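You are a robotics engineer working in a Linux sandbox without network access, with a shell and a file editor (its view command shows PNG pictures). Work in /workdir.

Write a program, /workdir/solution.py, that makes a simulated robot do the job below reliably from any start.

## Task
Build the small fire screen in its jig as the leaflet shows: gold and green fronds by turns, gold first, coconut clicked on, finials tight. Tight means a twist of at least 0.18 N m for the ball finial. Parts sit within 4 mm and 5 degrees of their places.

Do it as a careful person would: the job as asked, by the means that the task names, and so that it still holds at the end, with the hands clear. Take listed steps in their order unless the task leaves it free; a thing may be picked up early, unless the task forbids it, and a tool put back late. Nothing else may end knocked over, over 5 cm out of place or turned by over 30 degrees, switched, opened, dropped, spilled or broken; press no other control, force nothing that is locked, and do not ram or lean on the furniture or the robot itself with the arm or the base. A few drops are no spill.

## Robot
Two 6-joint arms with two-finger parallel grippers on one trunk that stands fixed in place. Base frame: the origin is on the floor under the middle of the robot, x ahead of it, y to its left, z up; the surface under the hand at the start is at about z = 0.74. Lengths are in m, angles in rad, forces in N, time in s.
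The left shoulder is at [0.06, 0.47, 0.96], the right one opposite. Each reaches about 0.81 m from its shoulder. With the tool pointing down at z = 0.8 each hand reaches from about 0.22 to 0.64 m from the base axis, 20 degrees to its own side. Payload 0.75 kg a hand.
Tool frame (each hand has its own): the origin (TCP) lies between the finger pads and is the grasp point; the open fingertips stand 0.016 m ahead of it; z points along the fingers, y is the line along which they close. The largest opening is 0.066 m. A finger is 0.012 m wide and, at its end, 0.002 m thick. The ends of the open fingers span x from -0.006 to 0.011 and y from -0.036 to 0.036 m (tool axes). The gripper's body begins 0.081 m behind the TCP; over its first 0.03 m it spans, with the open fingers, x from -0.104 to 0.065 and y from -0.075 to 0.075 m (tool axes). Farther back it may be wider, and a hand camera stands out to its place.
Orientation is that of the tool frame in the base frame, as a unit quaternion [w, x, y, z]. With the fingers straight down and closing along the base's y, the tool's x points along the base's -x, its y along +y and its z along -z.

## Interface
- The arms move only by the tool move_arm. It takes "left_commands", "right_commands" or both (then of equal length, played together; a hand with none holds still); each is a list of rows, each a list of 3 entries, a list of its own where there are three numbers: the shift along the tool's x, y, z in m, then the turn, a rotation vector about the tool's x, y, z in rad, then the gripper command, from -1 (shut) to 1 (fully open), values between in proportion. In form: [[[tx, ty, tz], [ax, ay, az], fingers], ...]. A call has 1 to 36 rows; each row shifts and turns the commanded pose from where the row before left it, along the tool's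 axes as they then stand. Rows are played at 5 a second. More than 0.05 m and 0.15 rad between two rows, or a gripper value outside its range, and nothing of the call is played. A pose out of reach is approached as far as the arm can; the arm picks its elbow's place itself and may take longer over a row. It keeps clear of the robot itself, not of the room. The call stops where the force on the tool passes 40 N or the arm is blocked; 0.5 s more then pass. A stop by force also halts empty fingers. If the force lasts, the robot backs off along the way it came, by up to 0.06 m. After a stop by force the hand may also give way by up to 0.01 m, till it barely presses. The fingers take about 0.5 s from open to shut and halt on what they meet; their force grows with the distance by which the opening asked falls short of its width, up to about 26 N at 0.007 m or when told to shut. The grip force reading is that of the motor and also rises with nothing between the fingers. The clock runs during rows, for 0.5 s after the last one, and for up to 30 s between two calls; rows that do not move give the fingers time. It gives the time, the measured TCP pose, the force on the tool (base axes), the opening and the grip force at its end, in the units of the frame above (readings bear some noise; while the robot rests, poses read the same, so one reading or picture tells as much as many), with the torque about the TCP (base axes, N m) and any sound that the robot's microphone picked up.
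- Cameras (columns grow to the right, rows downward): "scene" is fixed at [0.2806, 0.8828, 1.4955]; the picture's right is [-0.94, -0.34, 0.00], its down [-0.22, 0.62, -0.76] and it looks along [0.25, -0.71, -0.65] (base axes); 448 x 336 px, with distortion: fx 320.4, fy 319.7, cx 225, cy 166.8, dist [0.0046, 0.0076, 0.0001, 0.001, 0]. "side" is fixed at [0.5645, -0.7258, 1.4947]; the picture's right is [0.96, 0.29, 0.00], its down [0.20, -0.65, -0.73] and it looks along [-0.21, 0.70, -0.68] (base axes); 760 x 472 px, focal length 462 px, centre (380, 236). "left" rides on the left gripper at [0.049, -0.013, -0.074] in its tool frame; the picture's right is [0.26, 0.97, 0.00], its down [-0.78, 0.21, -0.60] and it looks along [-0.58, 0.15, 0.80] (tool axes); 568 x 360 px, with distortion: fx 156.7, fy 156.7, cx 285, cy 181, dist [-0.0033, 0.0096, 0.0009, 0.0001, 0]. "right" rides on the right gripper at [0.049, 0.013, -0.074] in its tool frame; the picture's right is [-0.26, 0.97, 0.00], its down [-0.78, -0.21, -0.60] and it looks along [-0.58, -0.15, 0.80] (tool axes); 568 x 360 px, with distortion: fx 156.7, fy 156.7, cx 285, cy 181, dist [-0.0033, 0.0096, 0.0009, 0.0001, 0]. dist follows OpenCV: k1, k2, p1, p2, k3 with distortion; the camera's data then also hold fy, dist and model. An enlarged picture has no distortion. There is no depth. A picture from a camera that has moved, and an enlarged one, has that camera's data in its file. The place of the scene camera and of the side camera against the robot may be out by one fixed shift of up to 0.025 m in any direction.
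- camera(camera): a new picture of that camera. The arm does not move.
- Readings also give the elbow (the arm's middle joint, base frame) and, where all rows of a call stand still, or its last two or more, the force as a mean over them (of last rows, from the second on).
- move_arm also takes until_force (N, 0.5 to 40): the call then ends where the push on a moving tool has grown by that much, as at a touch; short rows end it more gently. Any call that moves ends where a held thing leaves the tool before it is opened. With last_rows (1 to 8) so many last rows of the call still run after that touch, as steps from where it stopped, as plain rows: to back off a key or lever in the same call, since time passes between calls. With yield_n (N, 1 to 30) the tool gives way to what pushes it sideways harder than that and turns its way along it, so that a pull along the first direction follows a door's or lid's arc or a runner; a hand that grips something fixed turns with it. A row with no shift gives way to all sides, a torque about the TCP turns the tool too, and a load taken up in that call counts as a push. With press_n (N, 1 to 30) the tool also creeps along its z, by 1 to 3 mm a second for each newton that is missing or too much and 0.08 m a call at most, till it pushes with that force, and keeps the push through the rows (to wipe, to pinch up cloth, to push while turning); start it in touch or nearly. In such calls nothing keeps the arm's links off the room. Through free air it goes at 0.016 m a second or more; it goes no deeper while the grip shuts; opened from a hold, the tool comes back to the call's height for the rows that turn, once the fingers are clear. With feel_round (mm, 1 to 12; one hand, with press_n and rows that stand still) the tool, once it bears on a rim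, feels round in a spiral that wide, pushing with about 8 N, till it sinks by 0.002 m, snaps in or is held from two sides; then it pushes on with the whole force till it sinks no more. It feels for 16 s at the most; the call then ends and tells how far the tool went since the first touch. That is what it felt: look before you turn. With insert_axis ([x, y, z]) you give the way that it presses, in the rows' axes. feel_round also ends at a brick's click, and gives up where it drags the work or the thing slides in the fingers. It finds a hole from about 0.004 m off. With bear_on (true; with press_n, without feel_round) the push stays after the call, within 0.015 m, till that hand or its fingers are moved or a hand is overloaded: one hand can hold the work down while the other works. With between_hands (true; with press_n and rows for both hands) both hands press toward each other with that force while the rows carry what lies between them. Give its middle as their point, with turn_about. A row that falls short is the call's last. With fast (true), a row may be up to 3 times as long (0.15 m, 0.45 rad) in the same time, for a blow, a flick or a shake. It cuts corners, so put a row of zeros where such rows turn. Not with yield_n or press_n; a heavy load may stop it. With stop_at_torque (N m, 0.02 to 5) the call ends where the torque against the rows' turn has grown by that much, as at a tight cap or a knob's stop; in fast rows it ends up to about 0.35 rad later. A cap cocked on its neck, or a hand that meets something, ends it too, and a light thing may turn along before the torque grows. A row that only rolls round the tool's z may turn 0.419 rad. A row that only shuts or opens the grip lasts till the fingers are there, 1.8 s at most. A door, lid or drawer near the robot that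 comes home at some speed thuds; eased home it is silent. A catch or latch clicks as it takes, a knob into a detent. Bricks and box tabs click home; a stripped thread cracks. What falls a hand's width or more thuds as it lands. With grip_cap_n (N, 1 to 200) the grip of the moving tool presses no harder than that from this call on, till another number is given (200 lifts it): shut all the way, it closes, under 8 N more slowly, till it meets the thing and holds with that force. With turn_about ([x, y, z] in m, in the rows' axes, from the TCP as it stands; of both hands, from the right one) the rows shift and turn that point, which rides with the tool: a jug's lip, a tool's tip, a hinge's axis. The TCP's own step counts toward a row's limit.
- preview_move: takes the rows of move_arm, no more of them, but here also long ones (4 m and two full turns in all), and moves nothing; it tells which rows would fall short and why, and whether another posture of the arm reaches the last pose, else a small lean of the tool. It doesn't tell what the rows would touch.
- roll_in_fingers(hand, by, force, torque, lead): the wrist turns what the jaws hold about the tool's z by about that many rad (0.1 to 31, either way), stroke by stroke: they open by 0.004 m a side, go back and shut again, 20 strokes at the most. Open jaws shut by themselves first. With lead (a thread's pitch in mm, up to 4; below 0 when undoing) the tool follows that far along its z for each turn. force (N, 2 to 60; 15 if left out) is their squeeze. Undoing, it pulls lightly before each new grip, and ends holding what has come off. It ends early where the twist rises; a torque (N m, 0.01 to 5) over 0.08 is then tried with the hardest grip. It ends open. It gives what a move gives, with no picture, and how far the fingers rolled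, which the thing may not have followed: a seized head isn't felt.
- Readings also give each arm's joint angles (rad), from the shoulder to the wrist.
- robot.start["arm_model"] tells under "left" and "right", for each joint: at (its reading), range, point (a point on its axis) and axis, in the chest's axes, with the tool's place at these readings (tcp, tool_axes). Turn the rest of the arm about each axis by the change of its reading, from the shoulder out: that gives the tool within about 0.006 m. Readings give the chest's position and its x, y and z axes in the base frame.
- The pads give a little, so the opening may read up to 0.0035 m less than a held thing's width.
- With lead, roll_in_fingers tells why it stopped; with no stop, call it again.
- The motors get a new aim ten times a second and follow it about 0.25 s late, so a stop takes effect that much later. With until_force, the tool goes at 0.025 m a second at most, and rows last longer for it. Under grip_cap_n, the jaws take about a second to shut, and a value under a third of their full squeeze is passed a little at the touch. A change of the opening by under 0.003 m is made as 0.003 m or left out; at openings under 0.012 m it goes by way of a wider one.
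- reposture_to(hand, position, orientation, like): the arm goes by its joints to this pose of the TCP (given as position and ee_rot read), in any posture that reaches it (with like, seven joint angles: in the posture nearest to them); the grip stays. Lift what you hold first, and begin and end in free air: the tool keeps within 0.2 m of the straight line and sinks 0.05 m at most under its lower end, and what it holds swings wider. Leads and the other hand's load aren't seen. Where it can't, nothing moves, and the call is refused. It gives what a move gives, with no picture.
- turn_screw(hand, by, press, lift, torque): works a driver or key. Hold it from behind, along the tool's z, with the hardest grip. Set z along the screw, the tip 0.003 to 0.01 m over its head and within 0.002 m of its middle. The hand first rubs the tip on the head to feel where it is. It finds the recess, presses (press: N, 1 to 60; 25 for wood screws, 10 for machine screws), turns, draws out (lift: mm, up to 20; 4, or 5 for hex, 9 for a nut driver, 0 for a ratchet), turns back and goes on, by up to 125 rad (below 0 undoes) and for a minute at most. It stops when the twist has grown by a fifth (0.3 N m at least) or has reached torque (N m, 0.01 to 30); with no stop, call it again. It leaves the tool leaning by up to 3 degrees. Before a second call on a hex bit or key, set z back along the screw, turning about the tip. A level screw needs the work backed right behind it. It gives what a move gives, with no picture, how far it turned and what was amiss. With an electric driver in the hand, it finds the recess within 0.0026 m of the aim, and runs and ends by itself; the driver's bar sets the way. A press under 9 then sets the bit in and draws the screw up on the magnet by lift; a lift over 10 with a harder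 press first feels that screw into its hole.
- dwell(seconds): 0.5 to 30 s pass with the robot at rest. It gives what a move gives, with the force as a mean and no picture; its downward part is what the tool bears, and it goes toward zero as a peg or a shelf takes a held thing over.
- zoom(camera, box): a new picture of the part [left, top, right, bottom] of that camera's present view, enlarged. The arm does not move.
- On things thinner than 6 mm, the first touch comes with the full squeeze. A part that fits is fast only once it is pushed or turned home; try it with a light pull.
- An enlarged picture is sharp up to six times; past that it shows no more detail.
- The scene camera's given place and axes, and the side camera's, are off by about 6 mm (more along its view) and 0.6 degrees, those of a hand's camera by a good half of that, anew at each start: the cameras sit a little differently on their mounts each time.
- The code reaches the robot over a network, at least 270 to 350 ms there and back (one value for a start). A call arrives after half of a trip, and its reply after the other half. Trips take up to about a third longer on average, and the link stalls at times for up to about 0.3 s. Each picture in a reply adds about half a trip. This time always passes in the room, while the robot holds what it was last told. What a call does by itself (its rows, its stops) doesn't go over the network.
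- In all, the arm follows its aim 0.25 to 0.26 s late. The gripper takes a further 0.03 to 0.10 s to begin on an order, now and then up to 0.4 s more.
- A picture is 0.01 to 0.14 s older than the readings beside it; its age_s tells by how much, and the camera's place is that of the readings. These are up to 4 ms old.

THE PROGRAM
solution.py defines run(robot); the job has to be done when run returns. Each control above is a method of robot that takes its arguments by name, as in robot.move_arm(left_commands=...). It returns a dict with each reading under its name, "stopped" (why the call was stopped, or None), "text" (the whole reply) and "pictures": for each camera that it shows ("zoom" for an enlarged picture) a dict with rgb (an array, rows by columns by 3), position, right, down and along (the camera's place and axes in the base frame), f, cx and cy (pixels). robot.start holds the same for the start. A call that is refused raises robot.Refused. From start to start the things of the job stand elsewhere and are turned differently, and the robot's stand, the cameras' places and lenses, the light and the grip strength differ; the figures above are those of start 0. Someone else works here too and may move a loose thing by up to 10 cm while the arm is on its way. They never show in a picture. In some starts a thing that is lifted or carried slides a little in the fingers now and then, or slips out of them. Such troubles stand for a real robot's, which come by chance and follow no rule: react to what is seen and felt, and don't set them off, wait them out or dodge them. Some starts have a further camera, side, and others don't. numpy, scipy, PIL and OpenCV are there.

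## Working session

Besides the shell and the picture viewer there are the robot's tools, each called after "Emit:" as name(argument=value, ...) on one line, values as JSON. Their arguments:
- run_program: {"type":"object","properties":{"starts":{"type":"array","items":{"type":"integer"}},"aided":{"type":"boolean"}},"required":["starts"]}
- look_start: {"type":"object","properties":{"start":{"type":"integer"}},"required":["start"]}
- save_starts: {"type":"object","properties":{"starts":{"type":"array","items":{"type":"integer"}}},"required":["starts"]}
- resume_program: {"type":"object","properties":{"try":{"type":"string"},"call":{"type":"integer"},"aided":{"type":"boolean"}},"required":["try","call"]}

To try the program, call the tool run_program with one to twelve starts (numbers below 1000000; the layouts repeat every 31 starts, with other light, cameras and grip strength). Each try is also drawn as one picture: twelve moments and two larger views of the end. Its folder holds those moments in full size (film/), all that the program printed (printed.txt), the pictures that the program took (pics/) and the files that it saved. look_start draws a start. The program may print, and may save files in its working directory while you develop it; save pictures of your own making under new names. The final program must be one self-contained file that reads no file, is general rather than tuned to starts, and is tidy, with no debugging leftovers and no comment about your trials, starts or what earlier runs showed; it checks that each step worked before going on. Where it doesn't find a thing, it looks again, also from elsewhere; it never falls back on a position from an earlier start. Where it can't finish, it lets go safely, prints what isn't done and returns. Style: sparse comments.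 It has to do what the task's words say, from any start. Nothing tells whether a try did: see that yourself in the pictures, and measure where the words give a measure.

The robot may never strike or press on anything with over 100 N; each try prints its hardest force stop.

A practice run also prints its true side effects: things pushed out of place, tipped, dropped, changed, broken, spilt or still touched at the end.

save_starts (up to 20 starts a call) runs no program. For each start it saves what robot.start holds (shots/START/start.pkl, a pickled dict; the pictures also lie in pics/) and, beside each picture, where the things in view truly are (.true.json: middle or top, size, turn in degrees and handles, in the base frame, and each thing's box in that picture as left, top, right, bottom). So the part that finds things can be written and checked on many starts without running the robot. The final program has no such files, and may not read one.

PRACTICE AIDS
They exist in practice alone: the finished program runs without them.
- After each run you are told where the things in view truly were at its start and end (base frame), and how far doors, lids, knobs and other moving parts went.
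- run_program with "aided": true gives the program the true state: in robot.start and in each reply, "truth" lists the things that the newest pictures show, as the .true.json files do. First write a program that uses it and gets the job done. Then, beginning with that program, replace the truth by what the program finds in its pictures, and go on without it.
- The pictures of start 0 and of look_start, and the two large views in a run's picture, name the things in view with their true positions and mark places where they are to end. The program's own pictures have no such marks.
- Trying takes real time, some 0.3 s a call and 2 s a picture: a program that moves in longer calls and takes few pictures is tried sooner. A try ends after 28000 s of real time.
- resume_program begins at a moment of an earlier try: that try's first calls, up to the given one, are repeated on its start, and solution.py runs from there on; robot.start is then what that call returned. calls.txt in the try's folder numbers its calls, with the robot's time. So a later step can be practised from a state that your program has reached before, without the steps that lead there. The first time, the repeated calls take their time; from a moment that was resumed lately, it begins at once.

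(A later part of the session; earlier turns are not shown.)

```bash
cd /workdir; wc -l src/*.py dev/*.py; cat src/a_geom.py src/b_models.py
```

```text
   295 src/a_geom.py
   152 src/b_models.py
   201 src/c_view.py
   145 src/d_fit.py
   179 src/e_arm.py
   283 src/f_scene.py
   382 src/g_plan.py
   149 src/h_kit.py
   128 src/i_motion.py
   163 src/j_sight.py
   166 src/k_fitting.py
   136 src/l_job.py
   134 dev/ba.py
     4 dev/cfg.py
    14 dev/cl.py
    36 dev/dbg.py
    75 dev/e1.py
    73 dev/e2.py
    33 dev/e3.py
     8 dev/ed.py
    97 dev/ex.py
    32 dev/hv.py
    49 dev/lib.py
    22 dev/main.py
    49 dev/ms.py
    59 dev/p1.py
    13 dev/p2.py
    16 dev/p3.py
    29 dev/p4.py
    24 dev/q1.py
    10 dev/q2.py
    15 dev/q3.py
    23 dev/rec.py
    15 dev/rp.py
    53 dev/s1.py
     7 dev/s2.py
    10 dev/s3.py
    20 dev/s4.py
     6 dev/s5.py
    10 dev/t1.py
    15 dev/t10.py
    27 dev/t11.py
    31 dev/t12.py
    25 dev/t13.py
    25 dev/t2.py
    31 dev/t3.py
    34 dev/t4.py
    13 dev/t5.py
    16 dev/t6.py
    27 dev/t7.py
    19 dev/t8.py
    37 dev/t9.py
    10 dev/tk.py
    18 dev/w1.py
  3643 total
"""Builds the small fire screen in its jig with two arms, guided by shape models fitted to the pictures."""
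import itertools
from functools import cached_property

import cv2
import numpy as np
from scipy.interpolate import CubicSpline
from scipy.sparse.csgraph import dijkstra
from scipy.spatial import ConvexHull
from scipy.spatial.distance import cdist
from scipy.spatial.transform import Rotation

TABLE_Z = 0.74
MM = 0.001
DEG = np.pi / 180
EX, EY, EZ = np.eye(3)
OTHER, TABLE, WOOD, DARK, STEEL, WHITE, COPPER, BRASS, BRONZE, GOLD, GREEN, ROBOT, MESH = range(13)


# ---------------------------------------------------------------- geometry

def norm(v):
    return np.sqrt(np.sum(np.square(v), axis=-1))


def unit(v):
    return np.asarray(v, float) / (norm(v)[..., None] + 1e-12)


def cross(a, b):
    a, b = np.asarray(a), np.asarray(b)
    return a[..., [1, 2, 0]] * b[..., [2, 0, 1]] - a[..., [2, 0, 1]] * b[..., [1, 2, 0]]


def wrap(a):
    return (a + np.pi) % (2 * np.pi) - np.pi


def rot(w):
    return cv2.Rodrigues(np.array(w, float))[0]


def rotvec(R):
    return Rotation.from_matrix(R[..., :3, :3]).as_rotvec()


def axis_rot(axis, a):
    a = np.asarray(a, float)
    i, j = (axis + 1) % 3, (axis + 2) % 3
    R = np.zeros(a.shape + (3, 3))
    R[..., axis, axis] = 1
    R[..., i, i] = R[..., j, j] = np.cos(a)
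    R[..., j, i] = np.sin(a)
    R[..., i, j] = -R[..., j, i]
    return R


def rx(a):
    return axis_rot(0, a)


def ry(a):
    return axis_rot(1, a)


def rz(a):
    return axis_rot(2, a)


def pose(R=np.eye(3), p=(0, 0, 0)):
    R, p = np.asarray(R), np.asarray(p)
    M = np.zeros(np.broadcast_shapes(R.shape[:-2], p.shape[:-1]) + (4, 4))
    M[..., :3, :3], M[..., :3, 3], M[..., 3, 3] = R, p, 1
    return M


def shift(x=0.0, y=0.0, z=0.0):
    return pose(p=(x, y, z))


def inv(M):
    Rt = np.swapaxes(M[..., :3, :3], -1, -2)
    return pose(Rt, -(Rt @ M[..., :3, 3:])[..., 0])


def apply(M, X):
    X = np.asarray(X)
    if M.ndim == 2:
        return X @ M[:3, :3].T + M[:3, 3]
    return X @ np.swapaxes(M[..., :3, :3], -1, -2) + M[..., None, :3, 3]


def square_up(R):
    u, _, vt = np.linalg.svd(R)
    return u @ vt


def turn_about(w, point):
    R = rot(w)
    return pose(R, point - R @ point)


def yaw_of(M):
    return np.arctan2(M[1, 0] - M[0, 1], M[0, 0] + M[1, 1])


def tilt_of(M):
    return np.arccos(np.clip(M[..., 2, 2], -1, 1))


def blend(A, B, t):
    return pose(rot(t * rotvec(B[:3, :3] @ A[:3, :3].T)) @ A[:3, :3], (1 - t) * A[:3, 3] + t * B[:3, 3])


# ---------------------------------------------------------------- shapes (given in mm)

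class Loft:
    """A solid spanned by rings of equally many corners; convex between neighbouring rings."""

    def __init__(self, rings, material, weight=1.0):
        self.rings, self.material, self.weight = np.array(rings, float), material, weight

    def at(self, x=0, y=0, z=0, R=np.eye(3)):
        return Loft(self.rings @ R.T + [x, y, z], self.material, self.weight)

    def normals(self):
        r = self.rings
        nxt, mid = np.roll(r, -1, 1), r.mean(1, keepdims=True)
        side = unit(cross(nxt[1:] - r[:-1], r[1:] - nxt[:-1]))
        cap = unit(cross(r - mid, nxt - mid).sum(1))
        sense = np.sign(np.sum(cap[1:] * np.diff(mid[:, 0], axis=0)))
        return side * sense, cap * sense

    def edges(self):
        r, (side, cap) = self.rings, self.normals()
        faces = np.concatenate([0 * side[:1] - cap[0], side, 0 * side[:1] + cap[-1]])
        along = np.stack([r[:-1], r[1:], np.roll(side, 1, 1), side], 2).reshape(-1, 4, 3)
        around = np.stack([r, np.roll(r, -1, 1), faces[:-1], faces[1:]], 2).reshape(-1, 4, 3)
        return np.concatenate([along, around])

    def facets(self):
        r = self.rings
        r = np.concatenate([0 * r[:1] + r[0].mean(0), r, 0 * r[:1] + r[-1].mean(0)]) * MM
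        nxt = np.roll(r, -1, 1)
        return np.stack([r[:-1], nxt[:-1], r[1:], nxt[:-1], nxt[1:], r[1:]], 2).reshape(-1, 3, 3)

    def cells(self):
        side, cap = self.normals()
        for i in range(len(side)):
            corners = self.rings[i:i + 2].reshape(-1, 3) * MM
            if np.ptp(corners @ cap[i]) > 0.05 * MM:
                n = np.concatenate([side[i], [-cap[i], cap[i + 1]]])
                yield np.column_stack([n, (corners @ n.T).max(0)]), corners, self.material


SIDES = 18


def ring(r, centre, n=SIDES):
    a = np.arange(n) * 2 * np.pi / n
    return 1.007 * r * np.column_stack([np.cos(a), np.sin(a), 0 * a]) + centre


def lathe(material, *profile, n=SIDES, weight=1.0):
    return Loft([ring(r, (0, 0, z), n) for r, z in profile], material, weight)


def rod(material, r, z0, z1, **options):
    return lathe(material, (r, z0), (r, z1), **options)


def spline(stations, count):
    return CubicSpline(np.linspace(0, 1, len(stations)), stations)(np.linspace(0, 1, count))


def bends(path):
    heading = np.gradient(path, axis=0)
    return rx(np.arctan2(-heading[:, 1], heading[:, 2]))


def tube(material, path, turns, radii, n=SIDES):
    return Loft([ring(r, 0, n) @ R.T + p for p, R, r in zip(path, turns, radii)], material)


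def square(material, *profile):
    return Loft([[(h, h, z), (-h, h, z), (-h, -h, z), (h, -h, z)] for h, z in profile], material)


def prism(material, axis, ends, outline, weight=1.0):
    return Loft([np.insert(np.array(outline, float), axis, e, axis=1) for e in ends], material, weight)


def box(material, x0, x1, y0, y1, z0, z1, weight=1.0):
    return prism(material, 2, (z0, z1), [(x0, y0), (x1, y0), (x1, y1), (x0, y1)], weight)


def slab(material, hx, hy, z0, z1, weight=1.0):
    return box(material, -hx, hx, -hy, hy, z0, z1, weight)


def mirrored(axis, *lofts):
    return [*lofts] + [s.at(R=np.diag(1 - 2 * np.eye(3)[axis])) for s in lofts]


class Shape:
    """Edges for fitting to pictures and convex cells for sight lines and clearances, in m."""

    def __init__(self, lofts):
        self.lofts = lofts
        edges = [s.edges() for s in lofts]
        counts = [len(e) for e in edges]
        e = np.concatenate(edges)
        self.a, self.b, self.n1, self.n2 = e[:, 0] * MM, e[:, 1] * MM, e[:, 2], e[:, 3]
        self.material = np.repeat([s.material for s in lofts], counts)
        self.weight = np.repeat([s.weight for s in lofts], counts)
        self.sharp = np.sum(self.n1 * self.n2, 1) < np.cos(50 * DEG)
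        self.d1, self.d2 = np.sum(self.n1 * self.a, 1), np.sum(self.n2 * self.a, 1)
        planes, corners, materials = zip(*[c for s in lofts for c in s.cells()])
        self.planes = np.array([p[np.arange(SIDES + 2) % len(p)] for p in planes])
        self.low, self.high = np.array([c.min(0) for c in corners]), np.array([c.max(0) for c in corners])
        self.centre = (self.low + self.high) / 2
        self.radius = np.array([norm(c - m).max() for c, m in zip(corners, self.centre)])
        self.cell_material = np.array(materials)
        self.corners = np.concatenate(corners)
        self.middle = (self.low.min(0) + self.high.max(0)) / 2
        self.half = (self.high.max(0) - self.low.min(0)) / 2
        self.reach = norm(self.corners - self.middle).max()

    def surface(self, count):
        """Points spread over the surface, and their materials."""
        facets = [s.facets() for s in self.lofts]
        f, rng = np.concatenate(facets), np.random.default_rng(0)
        area = np.cumsum(norm(cross(f[:, 1] - f[:, 0], f[:, 2] - f[:, 0])))
        i = np.searchsorted(area, (np.arange(count) + 0.5) / count * area[-1])
        materials = np.repeat([s.material for s in self.lofts], [len(k) for k in facets])
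        return np.sum(f[i] * rng.dirichlet(np.ones(3), count)[..., None], 1), materials[i]

    def outline(self, eye):
        """Edges that show from this point, and for each whether it borders on the background."""
        f1, f2 = self.n1 @ eye > self.d1, self.n2 @ eye > self.d2
        index = np.flatnonzero(((f1 != f2) | (f1 & self.sharp)) & (self.weight > 0))
        return index, (f1 != f2)[index]

    def cast(self, eye, rays, grow=0.0):
        """Distance along unit rays to the first hit, and the material there."""
        depth, material = np.full(len(rays), np.inf), np.zeros(len(rays), int)
        with np.errstate(divide='ignore', invalid='ignore'):
            t0, t1 = ((self.middle + s * (self.half + grow + 1e-4) - eye) / rays for s in (-1, 1))
            near = np.flatnonzero(np.maximum(np.minimum(t0, t1).max(1), 0) < np.maximum(t0, t1).min(1))
            to = self.centre - eye
            i, c = np.nonzero((rays[near] @ to.T) ** 2 > np.sum(to * to, 1) - (self.radius + 2 * abs(grow)) ** 2)
            if len(i) == 0:
                return depth, material
            i = near[i]
            rate = (self.planes[c, :, :3] @ rays[i, :, None])[..., 0]
            t = (self.planes[..., 3] + grow - self.planes[..., :3] @ eye)[c] / rate
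        enter = np.where(rate < 0, t, -np.inf).max(1)
        hit = np.flatnonzero((enter < np.where(rate >= 0, t, np.inf).min(1)) & (enter > 0))
        hit = hit[np.argsort(-enter[hit])]
        depth[i[hit]], material[i[hit]] = enter[hit], self.cell_material[c[hit]]
        return depth, material

    def distance(self, X, limit):
        """Roughly the signed distance of points from the solid, capped at limit."""
        limit = np.broadcast_to(limit, len(X))
        out = np.array(limit, float)
        near = np.flatnonzero((np.abs(X - self.middle) - self.half).max(1) < limit)
        Y = X[near]
        d2 = np.sum(Y * Y, 1)[:, None] - 2 * Y @ self.centre.T + np.sum(self.centre ** 2, 1)
        i, c = np.nonzero(d2 < (self.radius + limit[near, None]) ** 2)
        boxed = norm(np.maximum(np.maximum(self.low[c] - Y[i], Y[i] - self.high[c]), 0))
        keep = boxed < limit[near[i]]
        i, c, boxed = i[keep], c[keep], boxed[keep]
        d = ((self.planes[c, :, :3] @ Y[i, :, None])[..., 0] - self.planes[c, :, 3]).max(1)
        np.minimum.at(out, near[i], np.where(boxed > 0, np.maximum(d, boxed), d))
        return out


class Cover:
    """A few balls that cover a shape and stand out by at most excess(centre), each with the surface points in it."""

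    def __init__(self, shape, excess):
        X, rng = shape.surface(1200)[0], np.random.default_rng(0)
        neighbours = np.argsort(cdist(X, X), 1)
        centres = np.concatenate([X[::3], (X + X[neighbours[np.arange(len(X)), rng.integers(150, size=len(X))]]) / 2])
        self.grain = 0.6 * norm(X - X[neighbours[:, 1]]).mean()
        X = np.concatenate([X, np.linspace(shape.a[shape.sharp], shape.b[shape.sharp], 7).reshape(-1, 3)])
        radii = excess(centres) - shape.distance(centres, 0.01)
        covers, chosen, members = cdist(centres, X) < radii[:, None], [], []
        while covers.any():
            chosen.append(covers.sum(1).argmax())
            inside = covers[chosen[-1]]
            members.append(np.resize(rng.permutation(X[inside]), (40, 3)))
            X, covers = X[~inside], covers[:, ~inside]
        self.centres, self.radii, self.members = centres[chosen], radii[chosen], np.array(members)
def jig_shape():
    side = prism(STEEL, 0, (50.0, 76.1), [(4.0, 10), (11.3, 10), (10.8, 28.7), (9.1, 30.6), (4.4, 24.7)])
    end = prism(STEEL, 1, np.array([-1, 1]) * 11.2, [(76, 10), (85.1, 10), (85.1, 28.8), (81.0, 28.6), (75.5, 15.7)])
    bolt = rod(STEEL, 5.4, 10, 13.8, weight=1 / 2).at(74.1, 120.0)
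    corner = [s.at(y=160) for s in mirrored(1, side) + [end]] + [bolt]
    return [slab(DARK, 89.8, 189.8, 0, 9.1), slab(WHITE, 10.9, 49.7, 9, 10.2).at(-74.0),
            *mirrored(0, *mirrored(1, *corner))]


def rail_rack_shape():
    posts = [rod(WOOD, 10.9, 18, 35, weight=1 / 2), rod(WOOD, 5.3, 35, 67.4, weight=1 / 2)]
    return [slab(WOOD, 62.6, 179.2, 0, 18), rod(WOOD, 9.0, 18, 34, weight=1 / 2).at(3, -88),
            *mirrored(0, *mirrored(1, *[s.at(45, 160) for s in posts]))]


def frond_posts():
    return [s.at(x) for x, top in FROND_POSTS
            for s in (rod(WOOD, 9.0, 18, top), square(WOOD, (7 / 2, top), (7 / 2, top + 12.7)))]


def gold_rack_shape():
    return [box(WOOD, -192.5, 126.7, -19.2, 119.1, 0, 18), slab(WOOD, 11.4, 11.3, 18, 39.9).at(-168.1, 30.1),
            *frond_posts()]


def green_rack_shape():
    return [box(WOOD, -122.5, 126.6, -119.1, 19.3, 0, 18), *frond_posts()]


def foot_rack_shape():
    cleats = mirrored(1, slab(WOOD, 12.6, 3.3, 18, 31.7, weight=1 / 2).at(63.0, 8.2))
    cleats = mirrored(1, *[s.at(y=27.5) for s in mirrored(0, *cleats)])
    return [box(WOOD, -249.6, 54.5, -51.9, 51.8, 0, 18), *[s.at(-160.0) for s in cleats],
            *[rod(WOOD, 5, 18, 38, weight=0).at(x, y) for x, y in UPRIGHT_PEGS]]


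def panel_rack_shape():
    cheeks = mirrored(1, box(WOOD, 70.5, 109.8, 3.4, 15.3, 18, 54.6, weight=1 / 2))
    return [slab(WOOD, 154.7, 44.3, 0, 18), *mirrored(0, *cheeks)]


def easel_shape():
    sheet = box(WHITE, 0, 2, -210, 210, 0, 297, weight=0.4).at(z=3, R=ry(30.5 * DEG))
    apron = [box(TABLE, -30, 0, -212, 212, -1, 0, 0), *mirrored(1, box(TABLE, -30, 150, 212, 290, -1, 0, 0))]
    return [sheet, *apron]


def room_shape():
    table, stand = box(TABLE, 150, 1500, -1500, 1500, 500, 740), box(ROBOT, -500, 200, -800, 800, 500, 840)
    return [table, stand, box(OTHER, 940, 1500, -1500, 1500, 500, 2000), box(ROBOT, -500, 110, -90, 90, 500, 2000)]


def rail_body():
    h = 24.2
    eye = lathe(COPPER, (7.5, 0), (12.5, 0), (12.5, h), (7.5, h)).at(y=160)
    return [*mirrored(1, eye), rod(COPPER, 10.9, -152, 152).at(z=h / 2, R=rx(90 * DEG))]


def channel(root, flare, lip):
    side = 5.7
    outline = [(3, root), (side, root), (side, lip), (5.6, lip), (3, flare)]
    return mirrored(0, prism(BRASS, 1, (-140, 140), outline))


def socketed_rail_shape():
    top = 28.8
    socket = [rod(COPPER, 12.4, -1.6, top), square(COPPER, (27 / 4, top), (27 / 4, top + 1 / 50)), box(COPPER, 10, 34, -5.9, 5.6, 6.9, 16.9)]
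    return [*rail_body(), *channel(21, 37.9, 43.1), *[s.at(-42.1, -88.0) for s in socket]]


def plain_rail_shape():
    return [*rail_body(), *channel(3, -6, -11)]


def foot_shape():
    def arc(half, rise, t):
        angle = 2 * np.arctan(rise / half)
        r = half / np.sin(angle)
        return r * np.sin(t * angle), rise - r + r * np.cos(t * angle)
    h, r, rings = 3.8, 6.4, []
    for t in np.linspace(-1, 1, 13):
        (x0, z0), (x1, z1) = arc(64.0, 24.4, t), arc(75.4, 33.5, t)
        rings.append([(x0, -h, z0), (x0, h, z0), (x1, h, z1 + 5.2), (x1, -h, z1 + 5.3)])
    return [Loft(rings, BRONZE), rod(BRONZE, 11.9, 33.7, 42.7), lathe(BRASS, (r, 43), (r, 91.0), (4.9, 94))]


def trunk_shape():
    lean, top, tenon, spindle = 29.9, 97.8, 5.1, 3.6
    s = spline([(0, 0, 0, 11.3), (0, 1.3, 20, 11.1), (0, 7.6, 40, 10.6), (0, 16.6, 60, 10.2), (0, 27.2, 80, 9.7), (0, lean, top, 10.4)], 9)
    turns = bends(s[:, :3])
    turns[[0, -1]] = np.eye(3)
    head = [square(BRASS, (spindle, 99), (spindle, 162.2)), lathe(BRASS, (4.0, 162), (1.6, 170.0), (1.0, 170.4))]
    return [tube(COPPER, s[:, :3], turns, s[:, 3]), square(BRASS, (3.9, -26.5), (tenon, -24.5), (tenon, 1)), *[p.at(y=lean) for p in head]]


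def frond_shape(kind, side):
    s = spline(FROND_RIBS[kind], 9)
    path, turns = s[:, :3], bends(s[:, :3])
    blade = [np.array([(0, w, 0), (-1 / 2, 0, 0), (0, -w, 0), (1 / 2, 0, 0)]) @ R.T + p for p, R, w in zip(path, turns, s[:, 3])]
    colour, stalk = GOLD if side > 0 else GREEN, np.array([(0, 8, 4), path[0]])
    r = 10.4
    lofts = [rod(colour, r, 0, 8), square(colour, (15 / 4, 8), (15 / 4, 8 + 1 / 50)), tube(colour, stalk, bends(stalk), [2.4] * 2, 8),
             Loft(blade, colour, 2 / 5), tube(OTHER, path, turns, [1] * 8, 8)]
    return [s.at(R=np.diag([1, side, 1])) for s in lofts]


def upright_shape():
    r, thread = 6.7, 4.2
    return [rod(COPPER, 10.8, 0, 201.4), lathe(BRASS, (r, 203), (r, 220.7), (3.9, 226.7)),
            lathe(BRASS, (thread, 224), (thread, 234), (3, 235))]


def finial_shape():
    r, z = 13.3, 27.6
    ball = [(r * np.sin(a), z - r * np.cos(a)) for a in np.arange(30, 180, 16) * DEG]
    return [rod(BRASS, 10.1, 0, 13.0), lathe(BRASS, (9.0, 10), (7.0, 17), weight=0), lathe(BRASS, *ball)]


def coconut_shape():
    return [rod(BRONZE, 9.3, 0, 7.1),
            lathe(BRONZE, (9.1, 7), (10.7, 11), (11.0, 15), (10.5, 19), (7.5, 23), (5.1, 26.0))]


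def panel_shape():
    w, h, t, bar = 146, 202, 2.4, 7.2
    return [slab(BRASS, w, t, 0, bar), slab(BRASS, w, t, h - bar, h), slab(MESH, w - 2, 1, 2, h - 2, weight=0),
            *mirrored(0, box(BRASS, w - bar, w, -t, t, 0, h))]


FROND_POSTS = [(102.0, 107.7), (34.0, 72.6), (-34.0, 37.5), (-102.0, 37.5)]
FROND_RIBS = [
    [(-3.5, 19.1, 0.9, 8.5), (-7.7, 34.9, -10.5, 15.9), (-10.9, 46.8, -32.3, 13.2), (-11.7, 52.1, -53.8, 8.5), (-12.7, 50.7, -78.2, 2.0)],
    [(4.0, 21.1, 3.8, 5.2), (6.6, 33.8, 5.6, 14.0), (8.8, 63.7, -1.3, 14.4), (8.8, 90.1, -19.5, 9.1), (7.6, 107.2, -42.6, 1.9)],
    [(-3.5, 20.1, 5.3, 7.5), (-7.4, 41.6, 16.1, 14.4), (-10.7, 64.4, 25.9, 12.3), (-12.1, 88.5, 26.8, 8.7), (-12.0, 112.6, 14.1, 1.8)],
    [(4.0, 20.0, 9.3, 6.2), (8.5, 33.9, 30.5, 13.5), (9.5, 46.2, 52.7, 11.0), (9.3, 57.8, 66.4, 7.1), (8.4, 74.6, 76.6, 1.8)]]
UPRIGHT_PEGS = [(-25, 27.5), (25, -27.5)]


def finger_shape():
    def level(z, x0, x1, y0, y1):
        inner = (15.5 - z) * 92 / 1000
        return [(x0, inner, z), (x1, inner, z), (x1, y1, z), (x0, y0, z)]
    knuckle = level(-36, -18.9, 19.4, 23.5, 22.6)
    return [Loft([level(15.3, -1.4, 8.7, 1.1, 1.0), knuckle], ROBOT),
            Loft([knuckle, level(-43, -24, 26, 27, 27), level(-51, -29, 29, 28, 28), level(-60, -28, 24, 28, 28)], ROBOT, 0),
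            box(ROBOT, -22, 20, 5, 29, -75, -58, 0)]


def palm_shape():
    return [box(ROBOT, -21, 21, -76, 76, -104, -73, 0), box(ROBOT, -40, 31, -26, 26, -135, -85, 0),
            box(ROBOT, -112, -62, -25, 25, -140, -95, 0), box(ROBOT, -62, -40, -13, 13, -135, -112, 0),
            box(ROBOT, 30, 66, -26, 26, -96, -71, 0), rod(ROBOT, 38, -225, -135, n=8, weight=0)]
```

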